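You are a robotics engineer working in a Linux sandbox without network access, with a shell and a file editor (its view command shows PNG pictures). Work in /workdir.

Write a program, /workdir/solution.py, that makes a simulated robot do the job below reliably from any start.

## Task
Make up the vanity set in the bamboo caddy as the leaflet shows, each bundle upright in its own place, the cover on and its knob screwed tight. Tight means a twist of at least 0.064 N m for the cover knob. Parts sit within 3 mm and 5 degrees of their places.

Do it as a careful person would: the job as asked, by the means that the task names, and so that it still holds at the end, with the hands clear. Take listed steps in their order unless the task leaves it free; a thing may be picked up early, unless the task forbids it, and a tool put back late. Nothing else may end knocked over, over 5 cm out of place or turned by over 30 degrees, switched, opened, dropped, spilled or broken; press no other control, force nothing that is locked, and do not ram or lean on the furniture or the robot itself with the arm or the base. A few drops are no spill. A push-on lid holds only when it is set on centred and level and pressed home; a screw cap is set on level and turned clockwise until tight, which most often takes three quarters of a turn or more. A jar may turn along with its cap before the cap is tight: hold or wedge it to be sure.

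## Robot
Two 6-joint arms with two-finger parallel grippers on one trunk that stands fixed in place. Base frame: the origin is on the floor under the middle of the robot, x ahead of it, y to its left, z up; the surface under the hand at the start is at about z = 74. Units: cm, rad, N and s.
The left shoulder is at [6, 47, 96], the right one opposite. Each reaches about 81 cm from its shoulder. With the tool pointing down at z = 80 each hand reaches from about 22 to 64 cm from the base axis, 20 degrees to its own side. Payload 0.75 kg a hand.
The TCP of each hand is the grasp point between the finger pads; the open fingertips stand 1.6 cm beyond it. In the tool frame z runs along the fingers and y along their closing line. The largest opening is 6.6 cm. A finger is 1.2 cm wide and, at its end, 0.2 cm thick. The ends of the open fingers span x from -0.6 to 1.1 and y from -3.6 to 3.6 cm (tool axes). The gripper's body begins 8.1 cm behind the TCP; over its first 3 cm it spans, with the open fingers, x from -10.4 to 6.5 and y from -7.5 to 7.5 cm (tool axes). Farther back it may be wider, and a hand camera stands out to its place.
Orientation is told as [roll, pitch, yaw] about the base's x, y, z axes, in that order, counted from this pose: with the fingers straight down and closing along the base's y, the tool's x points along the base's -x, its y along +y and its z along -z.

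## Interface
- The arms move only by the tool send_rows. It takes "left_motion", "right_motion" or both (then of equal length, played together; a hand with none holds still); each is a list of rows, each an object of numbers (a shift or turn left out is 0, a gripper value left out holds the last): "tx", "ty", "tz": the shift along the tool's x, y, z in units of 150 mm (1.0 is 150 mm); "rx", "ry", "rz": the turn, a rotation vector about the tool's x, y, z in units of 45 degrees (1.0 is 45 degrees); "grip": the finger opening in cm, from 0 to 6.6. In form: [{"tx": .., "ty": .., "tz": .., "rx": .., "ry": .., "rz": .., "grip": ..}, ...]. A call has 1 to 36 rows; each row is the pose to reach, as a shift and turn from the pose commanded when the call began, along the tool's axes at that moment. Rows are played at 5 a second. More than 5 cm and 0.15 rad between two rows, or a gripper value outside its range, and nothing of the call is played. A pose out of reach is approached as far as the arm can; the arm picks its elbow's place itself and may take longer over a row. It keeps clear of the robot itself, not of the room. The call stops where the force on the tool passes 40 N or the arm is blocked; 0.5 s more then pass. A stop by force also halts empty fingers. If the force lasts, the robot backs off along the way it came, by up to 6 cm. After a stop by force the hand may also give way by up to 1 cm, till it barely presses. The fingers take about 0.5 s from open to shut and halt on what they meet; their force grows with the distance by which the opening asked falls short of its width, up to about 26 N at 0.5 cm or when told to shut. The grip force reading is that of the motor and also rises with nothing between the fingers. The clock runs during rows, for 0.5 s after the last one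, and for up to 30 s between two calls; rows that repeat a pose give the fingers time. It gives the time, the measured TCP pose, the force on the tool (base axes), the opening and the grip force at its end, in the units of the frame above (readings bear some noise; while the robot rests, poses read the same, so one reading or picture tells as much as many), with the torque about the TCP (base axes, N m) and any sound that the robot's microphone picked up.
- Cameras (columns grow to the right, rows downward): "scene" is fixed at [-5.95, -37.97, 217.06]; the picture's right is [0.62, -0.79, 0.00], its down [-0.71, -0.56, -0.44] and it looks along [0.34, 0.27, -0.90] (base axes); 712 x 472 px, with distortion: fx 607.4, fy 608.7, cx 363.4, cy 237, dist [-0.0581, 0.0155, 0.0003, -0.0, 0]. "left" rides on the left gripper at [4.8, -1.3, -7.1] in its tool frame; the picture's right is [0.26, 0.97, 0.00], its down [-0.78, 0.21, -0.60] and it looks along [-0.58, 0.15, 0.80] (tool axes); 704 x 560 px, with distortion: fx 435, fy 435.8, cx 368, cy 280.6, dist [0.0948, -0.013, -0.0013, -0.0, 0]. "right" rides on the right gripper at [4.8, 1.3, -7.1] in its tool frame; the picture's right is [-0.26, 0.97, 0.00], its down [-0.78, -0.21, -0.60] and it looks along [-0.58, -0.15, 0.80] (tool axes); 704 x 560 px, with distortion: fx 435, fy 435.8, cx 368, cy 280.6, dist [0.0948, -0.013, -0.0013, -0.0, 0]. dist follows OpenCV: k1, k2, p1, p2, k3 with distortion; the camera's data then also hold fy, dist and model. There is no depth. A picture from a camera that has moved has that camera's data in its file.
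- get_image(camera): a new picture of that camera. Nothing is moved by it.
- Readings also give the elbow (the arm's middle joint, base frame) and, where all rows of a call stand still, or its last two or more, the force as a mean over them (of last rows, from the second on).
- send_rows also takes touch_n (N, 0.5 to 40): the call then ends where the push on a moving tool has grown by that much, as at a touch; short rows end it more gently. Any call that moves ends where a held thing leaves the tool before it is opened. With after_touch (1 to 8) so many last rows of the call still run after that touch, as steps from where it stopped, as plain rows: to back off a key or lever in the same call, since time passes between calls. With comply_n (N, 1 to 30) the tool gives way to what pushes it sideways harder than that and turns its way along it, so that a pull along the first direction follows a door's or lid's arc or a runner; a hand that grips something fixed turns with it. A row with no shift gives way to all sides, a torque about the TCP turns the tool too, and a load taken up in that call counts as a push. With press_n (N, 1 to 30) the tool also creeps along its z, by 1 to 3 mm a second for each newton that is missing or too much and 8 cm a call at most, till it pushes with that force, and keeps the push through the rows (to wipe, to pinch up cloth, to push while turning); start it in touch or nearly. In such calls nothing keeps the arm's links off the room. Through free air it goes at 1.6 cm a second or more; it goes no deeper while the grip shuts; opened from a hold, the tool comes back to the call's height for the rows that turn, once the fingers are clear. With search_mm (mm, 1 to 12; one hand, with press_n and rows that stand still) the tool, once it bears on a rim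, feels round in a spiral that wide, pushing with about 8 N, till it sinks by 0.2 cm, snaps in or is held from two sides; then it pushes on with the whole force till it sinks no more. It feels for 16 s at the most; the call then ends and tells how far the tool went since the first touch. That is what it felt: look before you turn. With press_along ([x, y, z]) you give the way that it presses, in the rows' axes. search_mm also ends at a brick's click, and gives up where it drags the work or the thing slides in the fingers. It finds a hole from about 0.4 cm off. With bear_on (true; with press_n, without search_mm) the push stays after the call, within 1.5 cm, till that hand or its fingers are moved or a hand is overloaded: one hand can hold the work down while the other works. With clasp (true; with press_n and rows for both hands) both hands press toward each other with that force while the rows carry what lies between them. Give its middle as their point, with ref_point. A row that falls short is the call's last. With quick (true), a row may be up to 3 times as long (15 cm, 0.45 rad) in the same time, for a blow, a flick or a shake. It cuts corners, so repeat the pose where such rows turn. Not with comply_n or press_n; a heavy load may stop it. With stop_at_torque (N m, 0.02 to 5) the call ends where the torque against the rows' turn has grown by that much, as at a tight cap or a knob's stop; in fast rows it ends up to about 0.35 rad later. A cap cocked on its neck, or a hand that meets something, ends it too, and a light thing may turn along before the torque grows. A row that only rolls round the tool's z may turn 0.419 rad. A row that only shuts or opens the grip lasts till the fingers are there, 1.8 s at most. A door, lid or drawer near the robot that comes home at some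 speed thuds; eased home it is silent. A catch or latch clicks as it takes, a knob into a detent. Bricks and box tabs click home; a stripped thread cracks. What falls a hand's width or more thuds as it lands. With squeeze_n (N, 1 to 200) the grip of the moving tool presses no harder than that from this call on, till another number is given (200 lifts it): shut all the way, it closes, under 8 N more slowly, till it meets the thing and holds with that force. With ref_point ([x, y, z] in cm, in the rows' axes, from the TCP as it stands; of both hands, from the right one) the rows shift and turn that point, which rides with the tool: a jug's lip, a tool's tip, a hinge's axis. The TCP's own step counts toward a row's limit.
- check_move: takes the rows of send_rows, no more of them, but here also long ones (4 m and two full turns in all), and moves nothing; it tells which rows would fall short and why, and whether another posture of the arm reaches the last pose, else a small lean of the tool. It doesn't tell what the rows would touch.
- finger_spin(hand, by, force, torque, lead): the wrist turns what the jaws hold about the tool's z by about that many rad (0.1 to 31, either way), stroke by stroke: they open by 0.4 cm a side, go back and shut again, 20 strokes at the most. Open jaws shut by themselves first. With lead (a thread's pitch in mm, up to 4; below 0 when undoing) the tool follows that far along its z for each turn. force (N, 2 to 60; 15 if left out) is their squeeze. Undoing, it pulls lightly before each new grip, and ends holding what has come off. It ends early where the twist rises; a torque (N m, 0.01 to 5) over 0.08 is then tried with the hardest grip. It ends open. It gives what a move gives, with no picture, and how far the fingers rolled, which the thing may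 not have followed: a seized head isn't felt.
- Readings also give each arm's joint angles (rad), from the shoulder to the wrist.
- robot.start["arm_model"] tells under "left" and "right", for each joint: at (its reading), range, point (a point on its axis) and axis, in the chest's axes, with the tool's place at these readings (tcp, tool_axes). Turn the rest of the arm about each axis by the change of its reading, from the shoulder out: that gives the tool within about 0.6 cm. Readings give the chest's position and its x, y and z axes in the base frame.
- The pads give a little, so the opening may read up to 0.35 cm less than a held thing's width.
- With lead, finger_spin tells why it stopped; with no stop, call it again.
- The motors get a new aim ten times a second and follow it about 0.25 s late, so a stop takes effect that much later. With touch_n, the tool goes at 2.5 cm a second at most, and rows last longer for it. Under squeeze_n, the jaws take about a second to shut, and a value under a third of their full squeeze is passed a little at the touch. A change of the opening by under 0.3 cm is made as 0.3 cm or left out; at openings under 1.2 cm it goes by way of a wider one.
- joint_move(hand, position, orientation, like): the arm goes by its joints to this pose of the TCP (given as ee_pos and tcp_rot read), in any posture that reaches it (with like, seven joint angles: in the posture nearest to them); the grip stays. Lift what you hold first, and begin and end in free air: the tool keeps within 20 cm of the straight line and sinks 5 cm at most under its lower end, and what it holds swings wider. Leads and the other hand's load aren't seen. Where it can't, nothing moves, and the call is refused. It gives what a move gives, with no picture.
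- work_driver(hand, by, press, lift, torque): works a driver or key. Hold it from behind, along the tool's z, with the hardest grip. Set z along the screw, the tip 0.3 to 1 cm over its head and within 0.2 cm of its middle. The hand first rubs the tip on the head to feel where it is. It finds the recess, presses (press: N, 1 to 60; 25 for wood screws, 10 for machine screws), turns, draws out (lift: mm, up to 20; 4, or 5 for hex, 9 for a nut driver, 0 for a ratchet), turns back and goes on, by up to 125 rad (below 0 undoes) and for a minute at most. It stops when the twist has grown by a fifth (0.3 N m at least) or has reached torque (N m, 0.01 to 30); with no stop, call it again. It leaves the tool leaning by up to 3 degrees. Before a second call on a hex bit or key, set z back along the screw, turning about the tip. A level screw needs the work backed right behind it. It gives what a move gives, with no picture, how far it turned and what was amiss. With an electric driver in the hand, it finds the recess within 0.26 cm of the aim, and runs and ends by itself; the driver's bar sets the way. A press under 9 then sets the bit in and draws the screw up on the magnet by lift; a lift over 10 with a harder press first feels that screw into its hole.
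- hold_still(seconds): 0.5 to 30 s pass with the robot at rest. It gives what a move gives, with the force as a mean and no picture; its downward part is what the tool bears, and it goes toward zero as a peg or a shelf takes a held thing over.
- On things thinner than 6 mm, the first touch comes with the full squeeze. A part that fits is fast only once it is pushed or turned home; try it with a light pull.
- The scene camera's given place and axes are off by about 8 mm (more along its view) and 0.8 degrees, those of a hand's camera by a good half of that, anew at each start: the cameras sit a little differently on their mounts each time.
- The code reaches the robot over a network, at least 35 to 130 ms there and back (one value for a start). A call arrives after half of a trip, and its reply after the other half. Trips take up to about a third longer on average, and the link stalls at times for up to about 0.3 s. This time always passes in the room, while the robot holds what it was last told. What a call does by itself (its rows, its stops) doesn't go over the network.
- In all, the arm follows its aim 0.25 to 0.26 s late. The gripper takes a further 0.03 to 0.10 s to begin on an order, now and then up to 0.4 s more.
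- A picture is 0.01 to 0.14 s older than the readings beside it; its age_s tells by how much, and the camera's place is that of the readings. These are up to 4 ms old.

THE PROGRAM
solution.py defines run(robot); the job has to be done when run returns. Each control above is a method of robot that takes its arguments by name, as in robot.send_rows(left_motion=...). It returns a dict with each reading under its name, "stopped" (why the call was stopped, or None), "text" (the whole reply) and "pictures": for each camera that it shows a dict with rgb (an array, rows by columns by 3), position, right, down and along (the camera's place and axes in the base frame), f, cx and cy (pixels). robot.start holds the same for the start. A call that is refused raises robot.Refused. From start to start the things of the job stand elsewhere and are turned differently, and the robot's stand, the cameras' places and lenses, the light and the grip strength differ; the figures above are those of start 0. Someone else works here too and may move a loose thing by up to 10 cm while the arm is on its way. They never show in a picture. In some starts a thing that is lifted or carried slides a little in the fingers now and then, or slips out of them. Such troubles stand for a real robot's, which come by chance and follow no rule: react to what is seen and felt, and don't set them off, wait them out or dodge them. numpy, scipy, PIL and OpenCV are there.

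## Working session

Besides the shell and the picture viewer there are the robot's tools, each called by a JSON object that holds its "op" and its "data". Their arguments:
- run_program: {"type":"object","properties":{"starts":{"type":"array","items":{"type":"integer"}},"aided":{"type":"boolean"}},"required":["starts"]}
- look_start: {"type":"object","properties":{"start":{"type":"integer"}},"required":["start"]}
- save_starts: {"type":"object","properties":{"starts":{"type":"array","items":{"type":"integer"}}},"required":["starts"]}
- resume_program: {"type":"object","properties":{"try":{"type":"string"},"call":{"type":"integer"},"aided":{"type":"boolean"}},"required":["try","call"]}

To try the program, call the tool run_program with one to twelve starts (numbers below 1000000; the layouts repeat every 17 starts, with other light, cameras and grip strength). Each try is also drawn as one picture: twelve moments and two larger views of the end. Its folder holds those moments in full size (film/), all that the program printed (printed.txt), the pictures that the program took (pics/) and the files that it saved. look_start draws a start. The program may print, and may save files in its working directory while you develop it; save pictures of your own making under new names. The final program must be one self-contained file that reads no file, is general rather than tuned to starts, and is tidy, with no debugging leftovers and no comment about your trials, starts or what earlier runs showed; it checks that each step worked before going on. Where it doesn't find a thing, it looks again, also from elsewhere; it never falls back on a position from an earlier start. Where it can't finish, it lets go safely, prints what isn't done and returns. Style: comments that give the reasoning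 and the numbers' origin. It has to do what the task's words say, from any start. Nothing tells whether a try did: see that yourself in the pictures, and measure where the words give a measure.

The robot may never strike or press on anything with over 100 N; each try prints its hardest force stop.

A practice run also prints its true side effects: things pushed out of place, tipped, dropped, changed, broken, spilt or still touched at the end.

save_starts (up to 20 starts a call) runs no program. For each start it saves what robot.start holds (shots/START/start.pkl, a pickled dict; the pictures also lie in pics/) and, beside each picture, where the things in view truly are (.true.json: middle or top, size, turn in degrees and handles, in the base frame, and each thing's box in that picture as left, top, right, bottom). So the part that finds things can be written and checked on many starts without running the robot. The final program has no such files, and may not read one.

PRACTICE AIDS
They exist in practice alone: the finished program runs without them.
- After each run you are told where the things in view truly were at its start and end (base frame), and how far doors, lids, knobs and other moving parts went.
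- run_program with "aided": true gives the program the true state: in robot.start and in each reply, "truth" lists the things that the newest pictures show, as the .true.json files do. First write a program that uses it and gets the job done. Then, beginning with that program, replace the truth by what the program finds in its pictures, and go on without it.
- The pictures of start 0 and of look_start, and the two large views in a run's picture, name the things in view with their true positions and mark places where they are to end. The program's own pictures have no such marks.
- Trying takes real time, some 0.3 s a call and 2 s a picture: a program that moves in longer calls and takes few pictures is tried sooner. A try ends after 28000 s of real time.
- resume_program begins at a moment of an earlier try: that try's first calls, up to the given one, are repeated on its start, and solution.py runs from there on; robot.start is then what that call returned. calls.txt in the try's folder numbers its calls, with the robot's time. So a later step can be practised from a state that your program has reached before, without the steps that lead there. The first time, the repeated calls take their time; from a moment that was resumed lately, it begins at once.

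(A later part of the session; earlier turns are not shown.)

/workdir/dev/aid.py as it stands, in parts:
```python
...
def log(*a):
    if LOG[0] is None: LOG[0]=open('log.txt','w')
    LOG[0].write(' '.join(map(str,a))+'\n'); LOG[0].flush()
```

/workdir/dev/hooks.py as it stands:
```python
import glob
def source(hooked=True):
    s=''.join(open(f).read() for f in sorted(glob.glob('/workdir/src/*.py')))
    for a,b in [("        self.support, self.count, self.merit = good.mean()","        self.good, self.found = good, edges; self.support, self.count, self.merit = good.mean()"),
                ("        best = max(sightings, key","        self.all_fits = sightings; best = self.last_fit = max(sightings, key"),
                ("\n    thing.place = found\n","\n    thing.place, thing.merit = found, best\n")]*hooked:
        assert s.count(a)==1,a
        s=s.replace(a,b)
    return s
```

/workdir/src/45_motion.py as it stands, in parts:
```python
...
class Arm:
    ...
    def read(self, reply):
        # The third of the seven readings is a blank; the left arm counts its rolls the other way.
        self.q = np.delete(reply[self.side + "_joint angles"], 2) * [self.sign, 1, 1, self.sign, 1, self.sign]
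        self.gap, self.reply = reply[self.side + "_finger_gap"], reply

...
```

```bash
cd /workdir && cat > dev/fin.py <<'E'
import re,sys,glob,numpy as np
np.set_printoptions(precision=2,suppress=True,linewidth=200)
E=[];T=[];F=[]
for d in sorted(sum([glob.glob(f'/workdir/runs/{p}*') for p in sys.argv[1:]],[])):
    L=open(d+'/log.txt').read(); m=re.findall(r"'\w+ (-?\d+),(-?\d+)/",open(d+'/printed.txt').read())
    if len(m)<3 or 'made up' not in L: continue
    def est(part): return [10*(np.array(re.findall(nm+r'.* d[\d.]+/\d+ \[(.*?)\]',part)[-1].split(),float)[:2]-(x,0)) for nm,x in (('pink',-5),('pad s',0),('black',5))]
    P=[p.split('== advance')[0] for p in L.split('== inspect')[1:]]
    E.append(est(P[-1])); F.append(est(P[-3])); T.append(np.array(m,float))
E,T,F=map(np.array,(E,T,F)); print(len(E))
for n,v in (('true',T),('est last',E),('est open',F),('last-true',E-T),('open-true',F-T),('last-open',E-F)): print(n,v.mean(0).ravel(),v.std(0).ravel())
E
python3 dev/fin.py 043 044; sed 's/ \+/ /g; s/\[ /[/g' runs/044_start71/log.txt | grep -B16 -A3 -m1 '!!' | sed 's/ q2 [0-9.]*//; s/ gap [0-9.]*//; s/ M[-0-9.]*//' | cut -c1-170; sed 's/ \+/ /g; s/\[ /[/g' runs/044_start83/log.txt | grep -B12 -A3 -m1 '!!' | sed 's/ q2 [0-9.]*//; s/ gap [0-9.]*//; s/ M[-0-9.]*//' | cut -c1-170;  sed 's/ \+/ /g; s/\[ /[/g' runs/044_start77/log.txt | grep -B12 -A3 -m1 '!!' | sed 's/ q2 [0-9.]*//; s/ gap [0-9.]*//; s/ M[-0-9.]*//' | cut -c1-170
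```

```text
19
true [ 0.16  1.05  0.11  0.11 -0.26 -0.47] [0.87 0.89 0.79 0.79 0.64 0.6 ]
est last [-0.18  0.47 -0.13  0.22 -0.03 -0.13] [0.56 0.58 0.84 0.66 0.65 0.54]
est open [-0.22  0.31 -0.02  0.08 -0.31 -0.36] [0.59 0.74 0.69 0.56 0.6  0.6 ]
last-true [-0.34 -0.58 -0.23  0.12  0.23  0.34] [0.54 0.65 0.48 0.46 0.44 0.67]
open-true [-0.38 -0.74 -0.12 -0.02 -0.05  0.11] [0.6  1.03 0.44 0.51 0.44 0.59]
last-open [ 0.04  0.16 -0.11  0.14  0.28  0.23] [0.4  0.74 0.34 0.35 0.3  0.46]
 #58 r n3 lag[2 0 -6 1 7 2] F[-2. -0. 1.] [-2.41 -0.55 7.88] tilt(-0.2,-11.3) yaw 0.1 
 #59 r n3 lag[2 0 -6 1 11 2] F[-1. -0. 0.] [-2.39 -0.59 7.86] tilt(-0.2,-11.2) yaw 0.1 
 #60 r n3 lag[2 0 -6 1 12 2] F[-2. -1. 1.] [-2.39 -0.59 7.86] tilt(-0.2,-11.2) yaw 0.1 
 #61 r n4 lag[-8 -2 -13 -8 12 8] F[-0. -1. 2.] [-2.44 -0.39 7.64] tilt(-0.1,-11.7) yaw -0.1 
 #62 r n3 lag[-2 -2 -16 4 4 -5] F[1. 2. 3.] [-2.32 -0.55 7.4 ] tilt(-0.8,-12.2) yaw 0.7 
 #63 r n7 lag[-2 -5 -14 -14 13 10] F[0. -1. 2.] [-2.49 -0.57 7.3 ] tilt(-0.2,-12.0) yaw 0.1 
 #64 r n3 lag[-4 1 -17 1 4 0] F[1. 2. 2.] [-2.21 -0.6 6.86] tilt(-1.0,-12.3) yaw 0.7 
 #65 r n10 lag[1 -4 6 -4 1 -9] F[-4. -5. 1.] [-2.41 -0.47 7.13] tilt(-0.0,-7.5) yaw 0.0 
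 #66 r n9 lag[1 -7 2 -2 4 -4] F[-3. -5. 3.] [-2.53 -0.27 7. ] tilt(0.2,-5.1) yaw -0.2 
 #67 r n3 lag[1 -3 -18 16 -3 -3] F[3. 4. 6.] [-2.57 -0.38 6.97] tilt(0.0,-5.7) yaw 0.1 
 #68 r n14 lag[0 -4 -16 4 6 -1] F[-0. -0. 6.] [-2.29 -0.47 6.79] tilt(-0.9,-6.3) yaw 0.8 
 #69 r n14 lag[6 -16 1 4 0 -3] F[-4. -3. 6.] [-2.95 0.01 7.01] tilt(0.9,-2.0) yaw -0.2 
 #70 r n3 lag[4 -4 -17 11 -5 0] F[3. 5. 7.] [-2.62 -0.12 6.92] tilt(0.5,-3.0) yaw 0.2 
 #71 r n14 lag[2 -5 -16 6 4 -4] F[1. 1. 7.] [-2.42 -0.16 6.81] tilt(-0.4,-3.8) yaw 1.1 
 #72 r n14 lag[4 -5 -16 12 -4 -2] F[2. 2. 6.] [-2.64 -0.16 6.78] tilt(-0.7,-4.7) yaw 1.6 
 #73 r n7 lag[2 21 16 9 -4 -15] F[0. -0. -3.] [-2.47 -0.1 8.57] tilt(-0.7,-4.9) yaw 1.5 
!! the left divider catches
== insert_divider left divider #73 t185
 #74 r n7 lag[4 -4 6 -1 -1 -6] F[-4. -3. 0.] [-2.59 0.11 9.05] tilt(0.1,-0.5) yaw -0.1 
v005 #76 left ok2 B0.8 T118/0.72 B0.7 T151/0.46 d0.32/5 [-2.74 0.22 9.26] tilt(3.1,-5.0) yaw -0.5 | true [-2.6 0.14 9.2 ] tilt 4 yaw 0
 #54 r n3 lag[-7 26 -12 0 4 -3] F[4. 6. -1.] [-2.57 -0.55 8.11] tilt(0.1,-11.4) yaw 0.2 
v004 #56 left ok2 B0.8 T109/0.88 B0.8 T117/0.57 d0.05/1 [-2.55 -0.58 8.15] tilt(-0.0,-10.6) yaw 0.2 | true [-2.75 -0.64 8.3 ] tilt 10 yaw 0
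 #57 r n3 lag[-9 23 -10 1 4 -7] F[5. 6. -1.] [-2.46 -0.41 7.92] tilt(-0.0,-11.5) yaw -0.0 
 #58 r n3 lag[-8 21 -7 -2 -1 -6] F[3. 5. -2.] [-2.51 -0.56 7.96] tilt(0.1,-11.4) yaw -0.0 
 #59 r n4 lag[-7 -7 -11 -4 8 3] F[1. 0. 2.] [-2.58 -0.64 7.77] tilt(0.2,-11.5) yaw -0.0 
 #60 r n3 lag[-3 -6 -16 5 -4 -2] F[2. 3. 5.] [-2.48 -0.64 7.65] tilt(0.0,-11.6) yaw 0.2 
 #61 r n14 lag[-4 -7 -18 -4 7 1] F[1. 0. 4.] [-2.27 -0.6 7.54] tilt(-0.7,-11.8) yaw 0.7 
 #62 r n6 lag[-10 -7 -19 -11 13 4] F[0. 0. 4.] [-2.58 -0.52 7.49] tilt(0.2,-11.8) yaw 0.0 
 #63 r n3 lag[-8 -4 -22 2 -4 -2] F[1. 1. 8.] [-2.45 -0.44 7.47] tilt(0.0,-12.2) yaw 0.0 
 #64 r n14 lag[-9 -8 -16 0 3 -3] F[1. 0. 6.] [-2.16 -0.49 7.37] tilt(-0.6,-12.3) yaw 0.2 
 #65 r n14 lag[-6 -7 -17 -4 -10 1] F[3. 2. 6.] [-2.48 -0.45 7.43] tilt(-0.6,-13.0) yaw 0.2 
 #66 r n6 lag[-5 25 1 -13 7 13] F[1. -0. -3.] [-2.42 -0.36 8.61] tilt(-1.1,-13.0) yaw -0.2 
!! the left divider catches
== insert_divider left divider #66 t183
 #67 r n8 lag[6 -4 4 -6 -1 6] F[-2. -4. 0.] [-2.7 -0.16 9.02] tilt(0.3,-0.2) yaw 0.0 
v005 #69 left ok1 B0.8 T152/0.66 B0.7 T97/0.46 d0.49/9 [-3.01 -0.34 9.35] tilt(8.5,2.6) yaw 2.8 | true [-2.99 -0.26 9.3 ] tilt 9 yaw 0
v003 #50 left ok2 B0.8 T110/0.81 B0.8 T93/0.60 d0.19/4 [-2.45 0.12 9.03] tilt(-3.1,-3.3) yaw 0.1 | true [-2.5 0.06 9.1 ] tilt 1 yaw 0
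 #51 r n11 lag[-5 30 -15 9 11 4] F[6. 4. -1.] [-2.45 -0.35 8.29] tilt(-0.1,-11.3) yaw -0.2 
 #52 r n3 lag[-6 28 -16 8 11 5] F[5. 4. -2.] [-2.46 -0.33 8.42] tilt(-0.1,-11.4) yaw -0.2 
 #53 r n3 lag[-5 28 -18 6 12 5] F[4. 4. -2.] [-2.52 -0.4 8.41] tilt(-0.1,-11.5) yaw -0.0 
v004 #55 left ok2 B0.8 T112/0.82 B0.8 T112/0.57 d0.02/1 [-2.52 -0.45 8.4 ] tilt(-0.1,-11.1) yaw 0.4 | true [-2.59 -0.55 8.5 ] tilt 9 yaw 0
 #56 r n3 lag[-3 24 -5 7 2 2] F[6. 3. -1.] [-2.46 -0.56 7.95] tilt(-0.2,-11.6) yaw -0.0 
 #57 r n4 lag[-3 1 -14 8 9 -2] F[2. 1. 0.] [-2.55 -0.56 7.51] tilt(0.0,-11.6) yaw 0.2 
 #58 r n6 lag[-6 -3 -18 16 3 0] F[3. 2. 7.] [-2.72 -0.41 7.49] tilt(0.6,-11.9) yaw -0.5 
 #59 r n3 lag[-1 -3 -16 24 -11 -2] F[5. 2. 7.] [-2.41 -0.5 7.39] tilt(0.4,-12.5) yaw -0.7 
 #60 r n14 lag[-6 -4 -19 13 1 1] F[4. 2. 8.] [-2.12 -0.4 7.35] tilt(-0.4,-13.0) yaw -0.5 
 #61 r n14 lag[-4 -4 -17 10 -1 6] F[1. -0. 6.] [-2.12 -0.45 7.22] tilt(-1.2,-13.5) yaw -0.4 
 #62 r n6 lag[-4 29 4 17 6 -14] F[1. -2. -3.] [-2.14 -0.48 8.56] tilt(-1.2,-13.4) yaw -0.2 
!! the left divider catches
== insert_divider left divider #62 t163
 #63 r n9 lag[5 2 0 1 2 -2] F[-5. -4. 0.] [-2.59 0.12 8.97] tilt(-0.1,-0.4) yaw -0.1 
v005 #65 left ok1 B0.8 T107/0.87 B0.7 T91/0.89 d0.46/12 [-2.93 0.01 9.28] tilt(11.5,3.7) yaw 0.8 | true [-2.9 -0.05 9.3 ] tilt 12 yaw 0
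```

```bash
cd /workdir && ls && wc -l src/* && cat dev/build.py && cat dev/lint.py && cat dev/f2.sh
```

```text
dev
pics
runs
shots
solution.py
src
start0
   118 src/10_geometry.py
   125 src/20_shapes.py
   127 src/25_things.py
   271 src/30_vision.py
   171 src/35_search.py
   167 src/40_arm.py
   152 src/45_motion.py
    94 src/50_room.py
   238 src/55_cell.py
    95 src/60_survey.py
   169 src/62_seek.py
   211 src/70_plan.py
   341 src/80_skills.py
   123 src/90_job.py
  2402 total
import sys,glob
from hooks import source
s=source(len(sys.argv)>1)
for f in sys.argv[1:]: s+='\n\n'+open(f).read()
compile(s,'solution.py','exec'); open('/workdir/solution.py','w').write(s); print(len(s.splitlines()),'lines')
"""Undefined globals and unused top-level names in the built source."""
import sys,dis,builtins,re; sys.path.insert(0,'/workdir/dev')
from hooks import source
s=source(False); code=compile(s,'s','exec'); G={}; exec(code,G)
def walk(c):
    for i in dis.get_instructions(c):
        if i.opname=='LOAD_GLOBAL' and i.argval not in G and not hasattr(builtins,i.argval): print('undefined',i.argval,c.co_name)
    for k in c.co_consts:
        if hasattr(k,'co_code'): walk(k)
walk(code)
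for n in set(G)|set(re.findall(r'def (\w+)',s))|set(re.findall(r'self\.(\w+)',s)):
    if len(re.findall(r'\b'+n+r'\b',s))==1 and not n.startswith('__') and n!='run': print('unused',n)
print('long',[i+1 for i,l in enumerate(s.splitlines()) if len(l)>120].__len__())
#!/bin/bash
# f2.sh MODE from to : two fake runs side by side
export OMP_NUM_THREADS=1 OPENBLAS_NUM_THREADS=1; cd /workdir
python3 dev/fake.py $1 $(seq $2 2 $3) > /tmp/a.txt 2>&1 & python3 dev/fake.py $1 $(seq $(($2+1)) 2 $3) > /tmp/b.txt 2>&1; wait; cat /tmp/a.txt /tmp/b.txt
```

```bash
cd /workdir && cat src/10_geometry.py src/20_shapes.py src/25_things.py
```

```text
from collections import namedtuple
from contextlib import suppress
from copy import copy
from functools import lru_cache
from itertools import product

import cv2
import numpy as np
from scipy.spatial import ConvexHull
from scipy.spatial.transform import Rotation


class Trouble(Exception):
    """A step did not go as planned; the job goes on from what is then seen."""


class Jam(Trouble):
    """A held part did not go in; it is lifted and tried again."""


# ---------------------------------------------------------------------------
# Poses. A pose is a 4x4 matrix; a twist is (shift in cm, rotation vector).
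# ---------------------------------------------------------------------------

X, Y, Z = range(3)
UP = np.array([0.0, 0.0, 1.0])


def unit(v):
    v = np.asarray(v, float)
    return v / np.maximum(np.linalg.norm(v, axis=-1, keepdims=True), 1e-12)


def length(v):
    return np.linalg.norm(v, axis=-1)


def turn(vector):
    vector = np.array(vector, float)
    return cv2.Rodrigues(vector)[0] if vector.ndim == 1 else Rotation.from_rotvec(vector).as_matrix()


def turn_of(matrix):
    return Rotation.from_matrix(matrix).as_rotvec()


def swing(start, end):
    """The smallest rotation that takes one direction to another."""
    start, end = unit(start), unit(end)
    return turn(unit(np.cross(start, end)) * np.arccos(np.clip(start @ end, -1, 1)))


def pose(position=(0, 0, 0), axes=np.eye(3)):
    position, axes = np.asarray(position, float), np.asarray(axes, float)
    result = np.zeros(np.broadcast_shapes(position.shape[:-1], axes.shape[:-2]) + (4, 4))
    result[..., :3, :3], result[..., :3, 3], result[..., 3, 3] = axes, position, 1
    return result


def hinge(axis, angle, position=(0, 0, 0)):
    """The pose at a position that is turned about x, y or z; many angles give many poses."""
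    angle = np.asarray(angle, float)
    a, b = (axis + 1) % 3, (axis + 2) % 3
    axes = np.zeros(angle.shape + (3, 3))
    axes[..., axis, axis] = 1
    axes[..., a, a] = axes[..., b, b] = np.cos(angle)
    axes[..., b, a], axes[..., a, b] = np.sin(angle), -np.sin(angle)
    return pose(position, axes)


def inverse(a):
    back = np.swapaxes(a[..., :3, :3], -1, -2)
    return pose(-(back @ a[..., :3, 3:])[..., 0], back)


def carry(a, points):
    """Points given in the frame a, in the frame around it; many poses give many sets."""
    shift = a[:3, 3] if a.ndim == 2 else a[..., None, :3, 3]
    return np.asarray(points) @ np.swapaxes(a[..., :3, :3], -1, -2) + shift


def nudge(a, twist):
    """The pose a, shifted and turned along its own axes."""
    return a @ pose(twist[..., :3], turn(twist[..., 3:]))


def twist_between(a, b):
    """The twist for which nudge(a, twist) is b."""
    step = inverse(a) @ b
    return np.concatenate([step[..., :3, 3], turn_of(step[..., :3, :3])], -1)


def adjoint(a):
    """The matrix that takes a twist along the axes of a to the frame around it."""
    axes = a[..., :3, :3]
    result = np.zeros(a.shape[:-2] + (6, 6))
    result[..., :3, :3] = result[..., 3:, 3:] = axes
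    result[..., :3, 3:] = np.cross(a[..., :3, 3:], axes, axis=-2)
    return result


def shifted(a, shift):
    """The pose a, shifted along the axes around it."""
    return pose(a[..., :3, 3] + shift, a[..., :3, :3])


def raised(a, height):
    return shifted(a, height * UP)


def between(a, b, shares):
    """Poses on the straight way from a to b."""
    return nudge(a, np.outer(shares, twist_between(a, b)))


def spread_of(*deviations):
    """A covariance from standard deviations."""
    return np.diag(np.hstack(deviations) ** 2)


# ---------------------------------------------------------------------------
# Shapes: unions of convex solids, which a ray caster can trace.
# ---------------------------------------------------------------------------

# Colours of upward faces in a hand camera's picture. Only their ratios are
# used, so exposure and colour cast drop out.
COLOURS = {
    "table": (143, 145, 142), "mat": (74, 80, 85), "beech": (150, 128, 95),
    "bamboo": (140, 108, 62), "label": (55, 110, 88), "block": (105, 80, 57),
    "walnut": (77, 56, 44), "pink": (185, 98, 128), "pink tips": (135, 95, 108),
    "pink sticks": (115, 63, 78), "black": (42, 42, 43), "sticks": (103, 87, 70),
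    "white": (228, 226, 232), "blue": (58, 98, 172), "steel": (185, 185, 185),
    "robot": (34, 32, 31), "paper": (200, 198, 192), "clear": (135, 145, 147),
}
MATERIAL = {name: number for number, name in enumerate(COLOURS)}
PALETTE = np.array(list(COLOURS.values()), float)


class Solid:
    """The convex hull of some points."""

    def __init__(self, points, material, traced=True):
        self.points = np.array(points, float)
        self.material = MATERIAL[material]
        hull = ConvexHull(self.points)
        _, first, face = np.unique(hull.equations.round(5), axis=0,
                                   return_index=True, return_inverse=True)
        self.normals = hull.equations[first, :3].astype(np.float32)
        self.offsets = -hull.equations[first, 3].astype(np.float32)
        self.middle = (self.points.min(0) + self.points.max(0)) / 2
        self.radius = np.linalg.norm(self.points - self.middle, axis=1).max()
        self.edges = []
        for i, others in enumerate(hull.neighbors if traced else ()):
            for k, j in enumerate(others):
                if i < j and face[i] != face[j]:
                    a, b = np.delete(hull.simplices[i], k)
                    self.edges.append((a, b, hull.equations[i, :3], hull.equations[j, :3]))


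def box(xs, ys, zs, material, traced=True):
    return Solid([(x, y, z) for x in xs for y in ys for z in zs], material, traced)


def lathe(profile, material, sides=24):
    """A convex turned solid from (radius, height) pairs."""
    angles = np.arange(sides) * 2 * np.pi / sides
    return Solid([(r * np.cos(a), r * np.sin(a), z) for r, z in profile for a in angles], material)


class Shape:
    """Solids in one frame, with points strewn along their edges. Unless creased, only its outline shows."""

    def __init__(self, solids, spacing=0.2, creased=True, roughness=0.0):
        self.solids, self.creased, self.roughness = solids, creased, roughness
        self.corners = np.vstack([s.points for s in solids])
        rows, base = [], 0
        for solid in solids:
            for a, b, n1, n2 in solid.edges:
                span = length(solid.points[a] - solid.points[b])
                # Long edges get their points more thinly, or they would outvote the rest.
                count = max(1, int(round(min(span, 3 * np.sqrt(span)) / spacing)))
                rows += [(base + a, base + b, (i + 0.5) / count, *n1, *n2, solid.material)
                         for i in range(count)]
            base += len(solid.points)
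        rows = np.array(rows).reshape(-1, 10)
        rows = rows[np.random.default_rng(0).permutation(len(rows))]
        self.ends, self.share = rows[:, :2].astype(int), rows[:, 2:3]
        start, end = self.corners[self.ends[:, 0]], self.corners[self.ends[:, 1]]
        self.points = start + (end - start) * self.share
        self.tangents = unit(end - start)
        self.faces = rows[:, 3:9].reshape(-1, 2, 3)
        self.sharp = self.faces.prod(1).sum(1) < 0.9  # the others only stand for a round face
        self.materials = rows[:, 9].astype(int)


def trace(things, eye, rays):
    """Follow unit rays from the eye through [(shape, pose)].

    Gives, for each ray, the distance, material and normal of the first opaque
    face, the number and summed light of the clear walls before it, and the index of the thing hit.
    """
    count = len(rays)
    depth = np.full(count, 1e4)
    material = np.full(count, MATERIAL["table"])
    normal = np.tile(UP, (count, 1))
    owner = np.full(count, -1)
    clear = []
    for index, (shape, place) in enumerate(things):
        origin = (eye - place[:3, 3]) @ place[:3, :3]
        local = (rays @ place[:3, :3]).astype(np.float32)
        for solid in shape.solids:
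            offset = solid.middle - origin
            near = np.flatnonzero(local @ offset > np.sqrt(max(offset @ offset - solid.radius ** 2, 0))
                                  if offset @ offset > solid.radius ** 2 else np.ones(count))
            if not len(near):
                continue
            slope = local[near] @ solid.normals.T
            slope[np.abs(slope) < 1e-7] = 1e-7
            cut = (solid.offsets - solid.normals @ origin.astype(np.float32)) / slope
            entries = np.where(slope < 0, cut, -1e9)
            enter = entries.max(1)
            hit = (enter < np.where(slope > 0, cut, 1e9).min(1)) & (enter > 0)
            if solid.material == MATERIAL["clear"]:
                rise = solid.normals[entries[hit].argmax(1)] @ place[2, :3]
                clear.append((near[hit], enter[hit], 0.74 + 0.26 * rise))
                continue
            hit &= enter < depth[near]
            which = near[hit]
            depth[which], material[which], owner[which] = enter[hit], solid.material, index
            normal[which] = solid.normals[entries[hit].argmax(1)] @ place[:3, :3].T
    layers = np.zeros((count, 2))
    for which, enter, light in clear:
        layers[which] += np.c_[np.ones(len(which)), light] * (enter < depth[which])[:, None]
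    return depth, material, normal, layers, owner


def shade(material, normal, layers):
    """The colour that a traced ray should show: light comes from above."""
    light = np.where(material == MATERIAL["robot"], 1.0, 0.62 + 0.38 * normal[:, 2])
    colour = PALETTE[material] * light[:, None]
    walls, glow = layers[:, :1], layers[:, 1:]
    through = 0.73 ** walls
    return colour * through + PALETTE[MATERIAL["clear"]] * glow / np.maximum(walls, 1) * (1 - through)


# ---------------------------------------------------------------------------
# The kit and the hand. Sizes are measured in the hand cameras' pictures.
#
# All places are given in the caddy's frame: the origin is on the mat under the
# caddy's middle, x runs along the caddy to the robot's right, y away from it.
# ---------------------------------------------------------------------------

TABLE_TOP = -0.9
MAT_HEIGHT = 74 - TABLE_TOP  # in the base frame
LEAFLET_HALF, LEAFLET_LEAN = np.array([21.0, 14.85, 0.1]), np.radians(60)  # an A3 card on a stand
BOARD_MIDDLE, BOARD_HALF = np.array([0.0, 1.0]), np.array([28.0, 15.0])
CADDY_FLOOR, CADDY_SHOULDER, CADDY_RIM = 0.6, 3.15, 3.98
SLOTS = (-2.5, 2.5)
THREAD, PITCH = 0.6, 0.1  # how far the knob sinks as it is screwed on, in all and in one turn
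HOLDERS = ((15.0, 5.0), (21.0, 5.0))
HOLDER_FLOOR, HOLDER_RIM = 0.3, 1.49
HOLDER_PLACES = [pose((x, y, HOLDER_FLOOR + 3.3)) for x, y in HOLDERS]
SIDES = (-1, 1)


def caddy_solids():
    """The caddy with its label, the lip for the cover and the ribs beside the slots."""
    solids = [box((-7.4, 7.4), (-2.2, 2.2), (0, CADDY_FLOOR), "bamboo"),
              box((-2.5, 2.5), (-2.92, -2.9), (1.24, 2.66), "label")]
    lip = [(7.4, 2.2, CADDY_SHOULDER), (7.75, 2.54, CADDY_SHOULDER), (7.75, 2.54, 3.76),
           (7.58, 2.38, CADDY_RIM), (7.4, 2.2, CADDY_RIM)]
    flare = [(0.24, 3.6), (0.55, 3.6), (0.41, CADDY_RIM), (0.57, CADDY_RIM)]
    for a in SIDES:
        solids += [box((-8.1, 8.1), (a * 2.2, a * 2.9), (0, CADDY_SHOULDER), "bamboo"),
                   box((a * 7.4, a * 8.1), (-2.2, 2.2), (0, CADDY_SHOULDER), "bamboo"),
                   Solid([(b * x, a * y, z) for b in SIDES for x, y, z in lip], "bamboo"),
                   Solid([(a * x, b * y, z) for b in SIDES for x, y, z in lip], "bamboo")]
        rib = (a * 1.8, a * 2.2)
        for b, x in product(SIDES, SLOTS):
            solids += [box((x + b * 0.24, x + b * 0.55), rib, (CADDY_FLOOR, 3.6), "bamboo"),
                       Solid([(x + b * u, y, z) for y in rib for u, z in flare], "bamboo")]
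    return solids


def board_solids():
    """The board with its mat, the two holders and the blocks around the caddy's corners."""
    solids = [box((-28, 28), (-14, 16), (TABLE_TOP, -0.19), "beech"),
              box((-27.6, 27.6), (-13.6, 15.6), (-0.2, 0), "mat")]
    for a, (x, y) in product(SIDES, HOLDERS):
        solids += [box((x + a * 0.4, x + a * 1.1), (y - 2.8, y + 2.8), (0, HOLDER_RIM), "block"),
                   box((x - 0.4, x + 0.4), (y + a * 2.37, y + a * 2.8), (0, HOLDER_RIM), "block")]
    for a, b in product(SIDES, SIDES):
        solids += [box((a * 8.18, a * 8.76), (b * 1.58, b * 3.56), (0, 0.93), "block"),
                   box((a * 6.77, a * 8.18), (b * 2.98, b * 3.56), (0, 0.93), "block")]
    return solids


CADDY, BOARD = Shape(caddy_solids()), Shape(board_solids() + caddy_solids())
TABLE = Shape([box((-150, 150), (-150, 150), (-5, TABLE_TOP), "table", traced=False)])
LIMB = Shape([box((-4, 4), (-4, 4), (-4, 34), "robot", traced=False)])
LEAFLET = Shape([box(*np.outer(LEAFLET_HALF, SIDES), "paper")], 0.15)


def swab_shape(band, sticks, tips):
    solids = [lathe([(1.79, -1.34), (1.79, 1.34)], band)]
    for a in SIDES:
        solids += [lathe([(1.77, a * 1.34), (1.77, a * 2.5)], sticks),
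                   lathe([(1.79, a * 2.5), (1.79, a * 3.4), (1.65, a * 3.68)], tips)]
    return Shape(solids, roughness=0.09)


def pad_shape():
    return Shape([lathe([(1.87, -1.23), (1.87, 1.23)], "blue")]
                 + [lathe([(1.86, a * 1.23), (1.86, a * 3.42)], "white") for a in SIDES])


def knob_shape(z=0.0):
    return Shape([lathe([(0.9, z - 1.3), (0.9, z - 0.76)], "walnut", 16),
                  lathe([(0.6, z - 0.76), (0.6, z - 0.5)], "walnut", 16),
                  lathe([(0.6, z - 0.5), (1.38, z - 0.16), (1.38, z + 0.94), (1.09, z + 1.27)], "walnut")], 0.12)


STUD_WIDTH = 0.58
STUD = lathe([(STUD_WIDTH / 2, 2.9), (STUD_WIDTH / 2, 3.9)], "steel", 12)
STUD.edges = []  # it mirrors light and dark, so it is sought as a patch


def cover_shape():
    """Thin sheets just inside the rounded edges. The lower rim drowns in its own shadow."""
    sheets = [box((-8.05, 8.05), (-2.85, 2.85), (2.85, 2.87), "clear")]
    for a in SIDES:
        sheets += [box((-8.05, 8.05), (a * 2.84, a * 2.85), (-2.7, 2.85), "clear"),
                   box((a * 8.04, a * 8.05), (-2.84, 2.84), (-2.7, 2.85), "clear")]
    # Each edge is traced once: the top's outline, and the corners of the long walls.
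    sheets[0].edges = [e for e in sheets[0].edges if sheets[0].points[list(e[:2]), 2].min() > 2.86]
    for wall in sheets[1::2]:
        wall.edges = [e for e in wall.edges if np.ptp(wall.points[list(e[:2]), 2]) and abs(wall.points[e[0], 1]) > 2.845]
    for wall in sheets[2::2]:
        wall.edges = []
    return Shape(sheets + [STUD])


def finger_corners(side, gap, back, grown=0.0):
    """A finger's cross-sections at its tip and back (cm) behind it; it tapers evenly."""
    tip = np.array([(0.875, 0), (-0.175, 0), (0.875, 0.03), (-0.175, 0.03)])
    taper = np.array([(0.1, 0.094), (-0.346, 0.094), (0.182, 0.486), (-0.34, 0.486)])
    outward = grown * np.array([(1, -1), (-1, -1), (1, 1), (-1, 1)])
    return np.array([(x, side * (gap / 2 + y), 1.6 - depth + grown)
                     for depth in (0, back) for x, y in tip + depth * taper + outward])


def finger_shape(gap):
    """The last 3.6 cm of the fingers, whose outlines tell where the camera sits."""
    fingers = [Solid(finger_corners(side, gap, 3.6), "robot") for side in SIDES]
    for finger in fingers:
        finger.edges = [edge for edge in finger.edges if min(edge[:2]) < 4]  # they go on at the back
    return Shape(fingers, 0.1)


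@lru_cache(maxsize=8)
def hand_shape(gap):
    """The hand as something that hides things, a little larger than it is."""
    solids = [box((-3.5, 3.2), (-7, 7), (-13, -8.1), "robot", traced=False),
              box((-10.4, -3), (-2.5, 2.5), (-14, -8.1), "robot", traced=False),
              box((-3.2, 3.2), (-3.2, 3.2), (-23, -13), "robot", traced=False)]
    for side in SIDES:
        solids += [Solid(finger_corners(side, gap, 7.2, 0.06), "robot", traced=False),
                   box((-2.9, 1.9), (side * (gap / 2 + 0.5), side * (gap / 2 + 4.4)), (-8.1, -4.5),
                       "robot", traced=False)]
    return Shape(solids)
```

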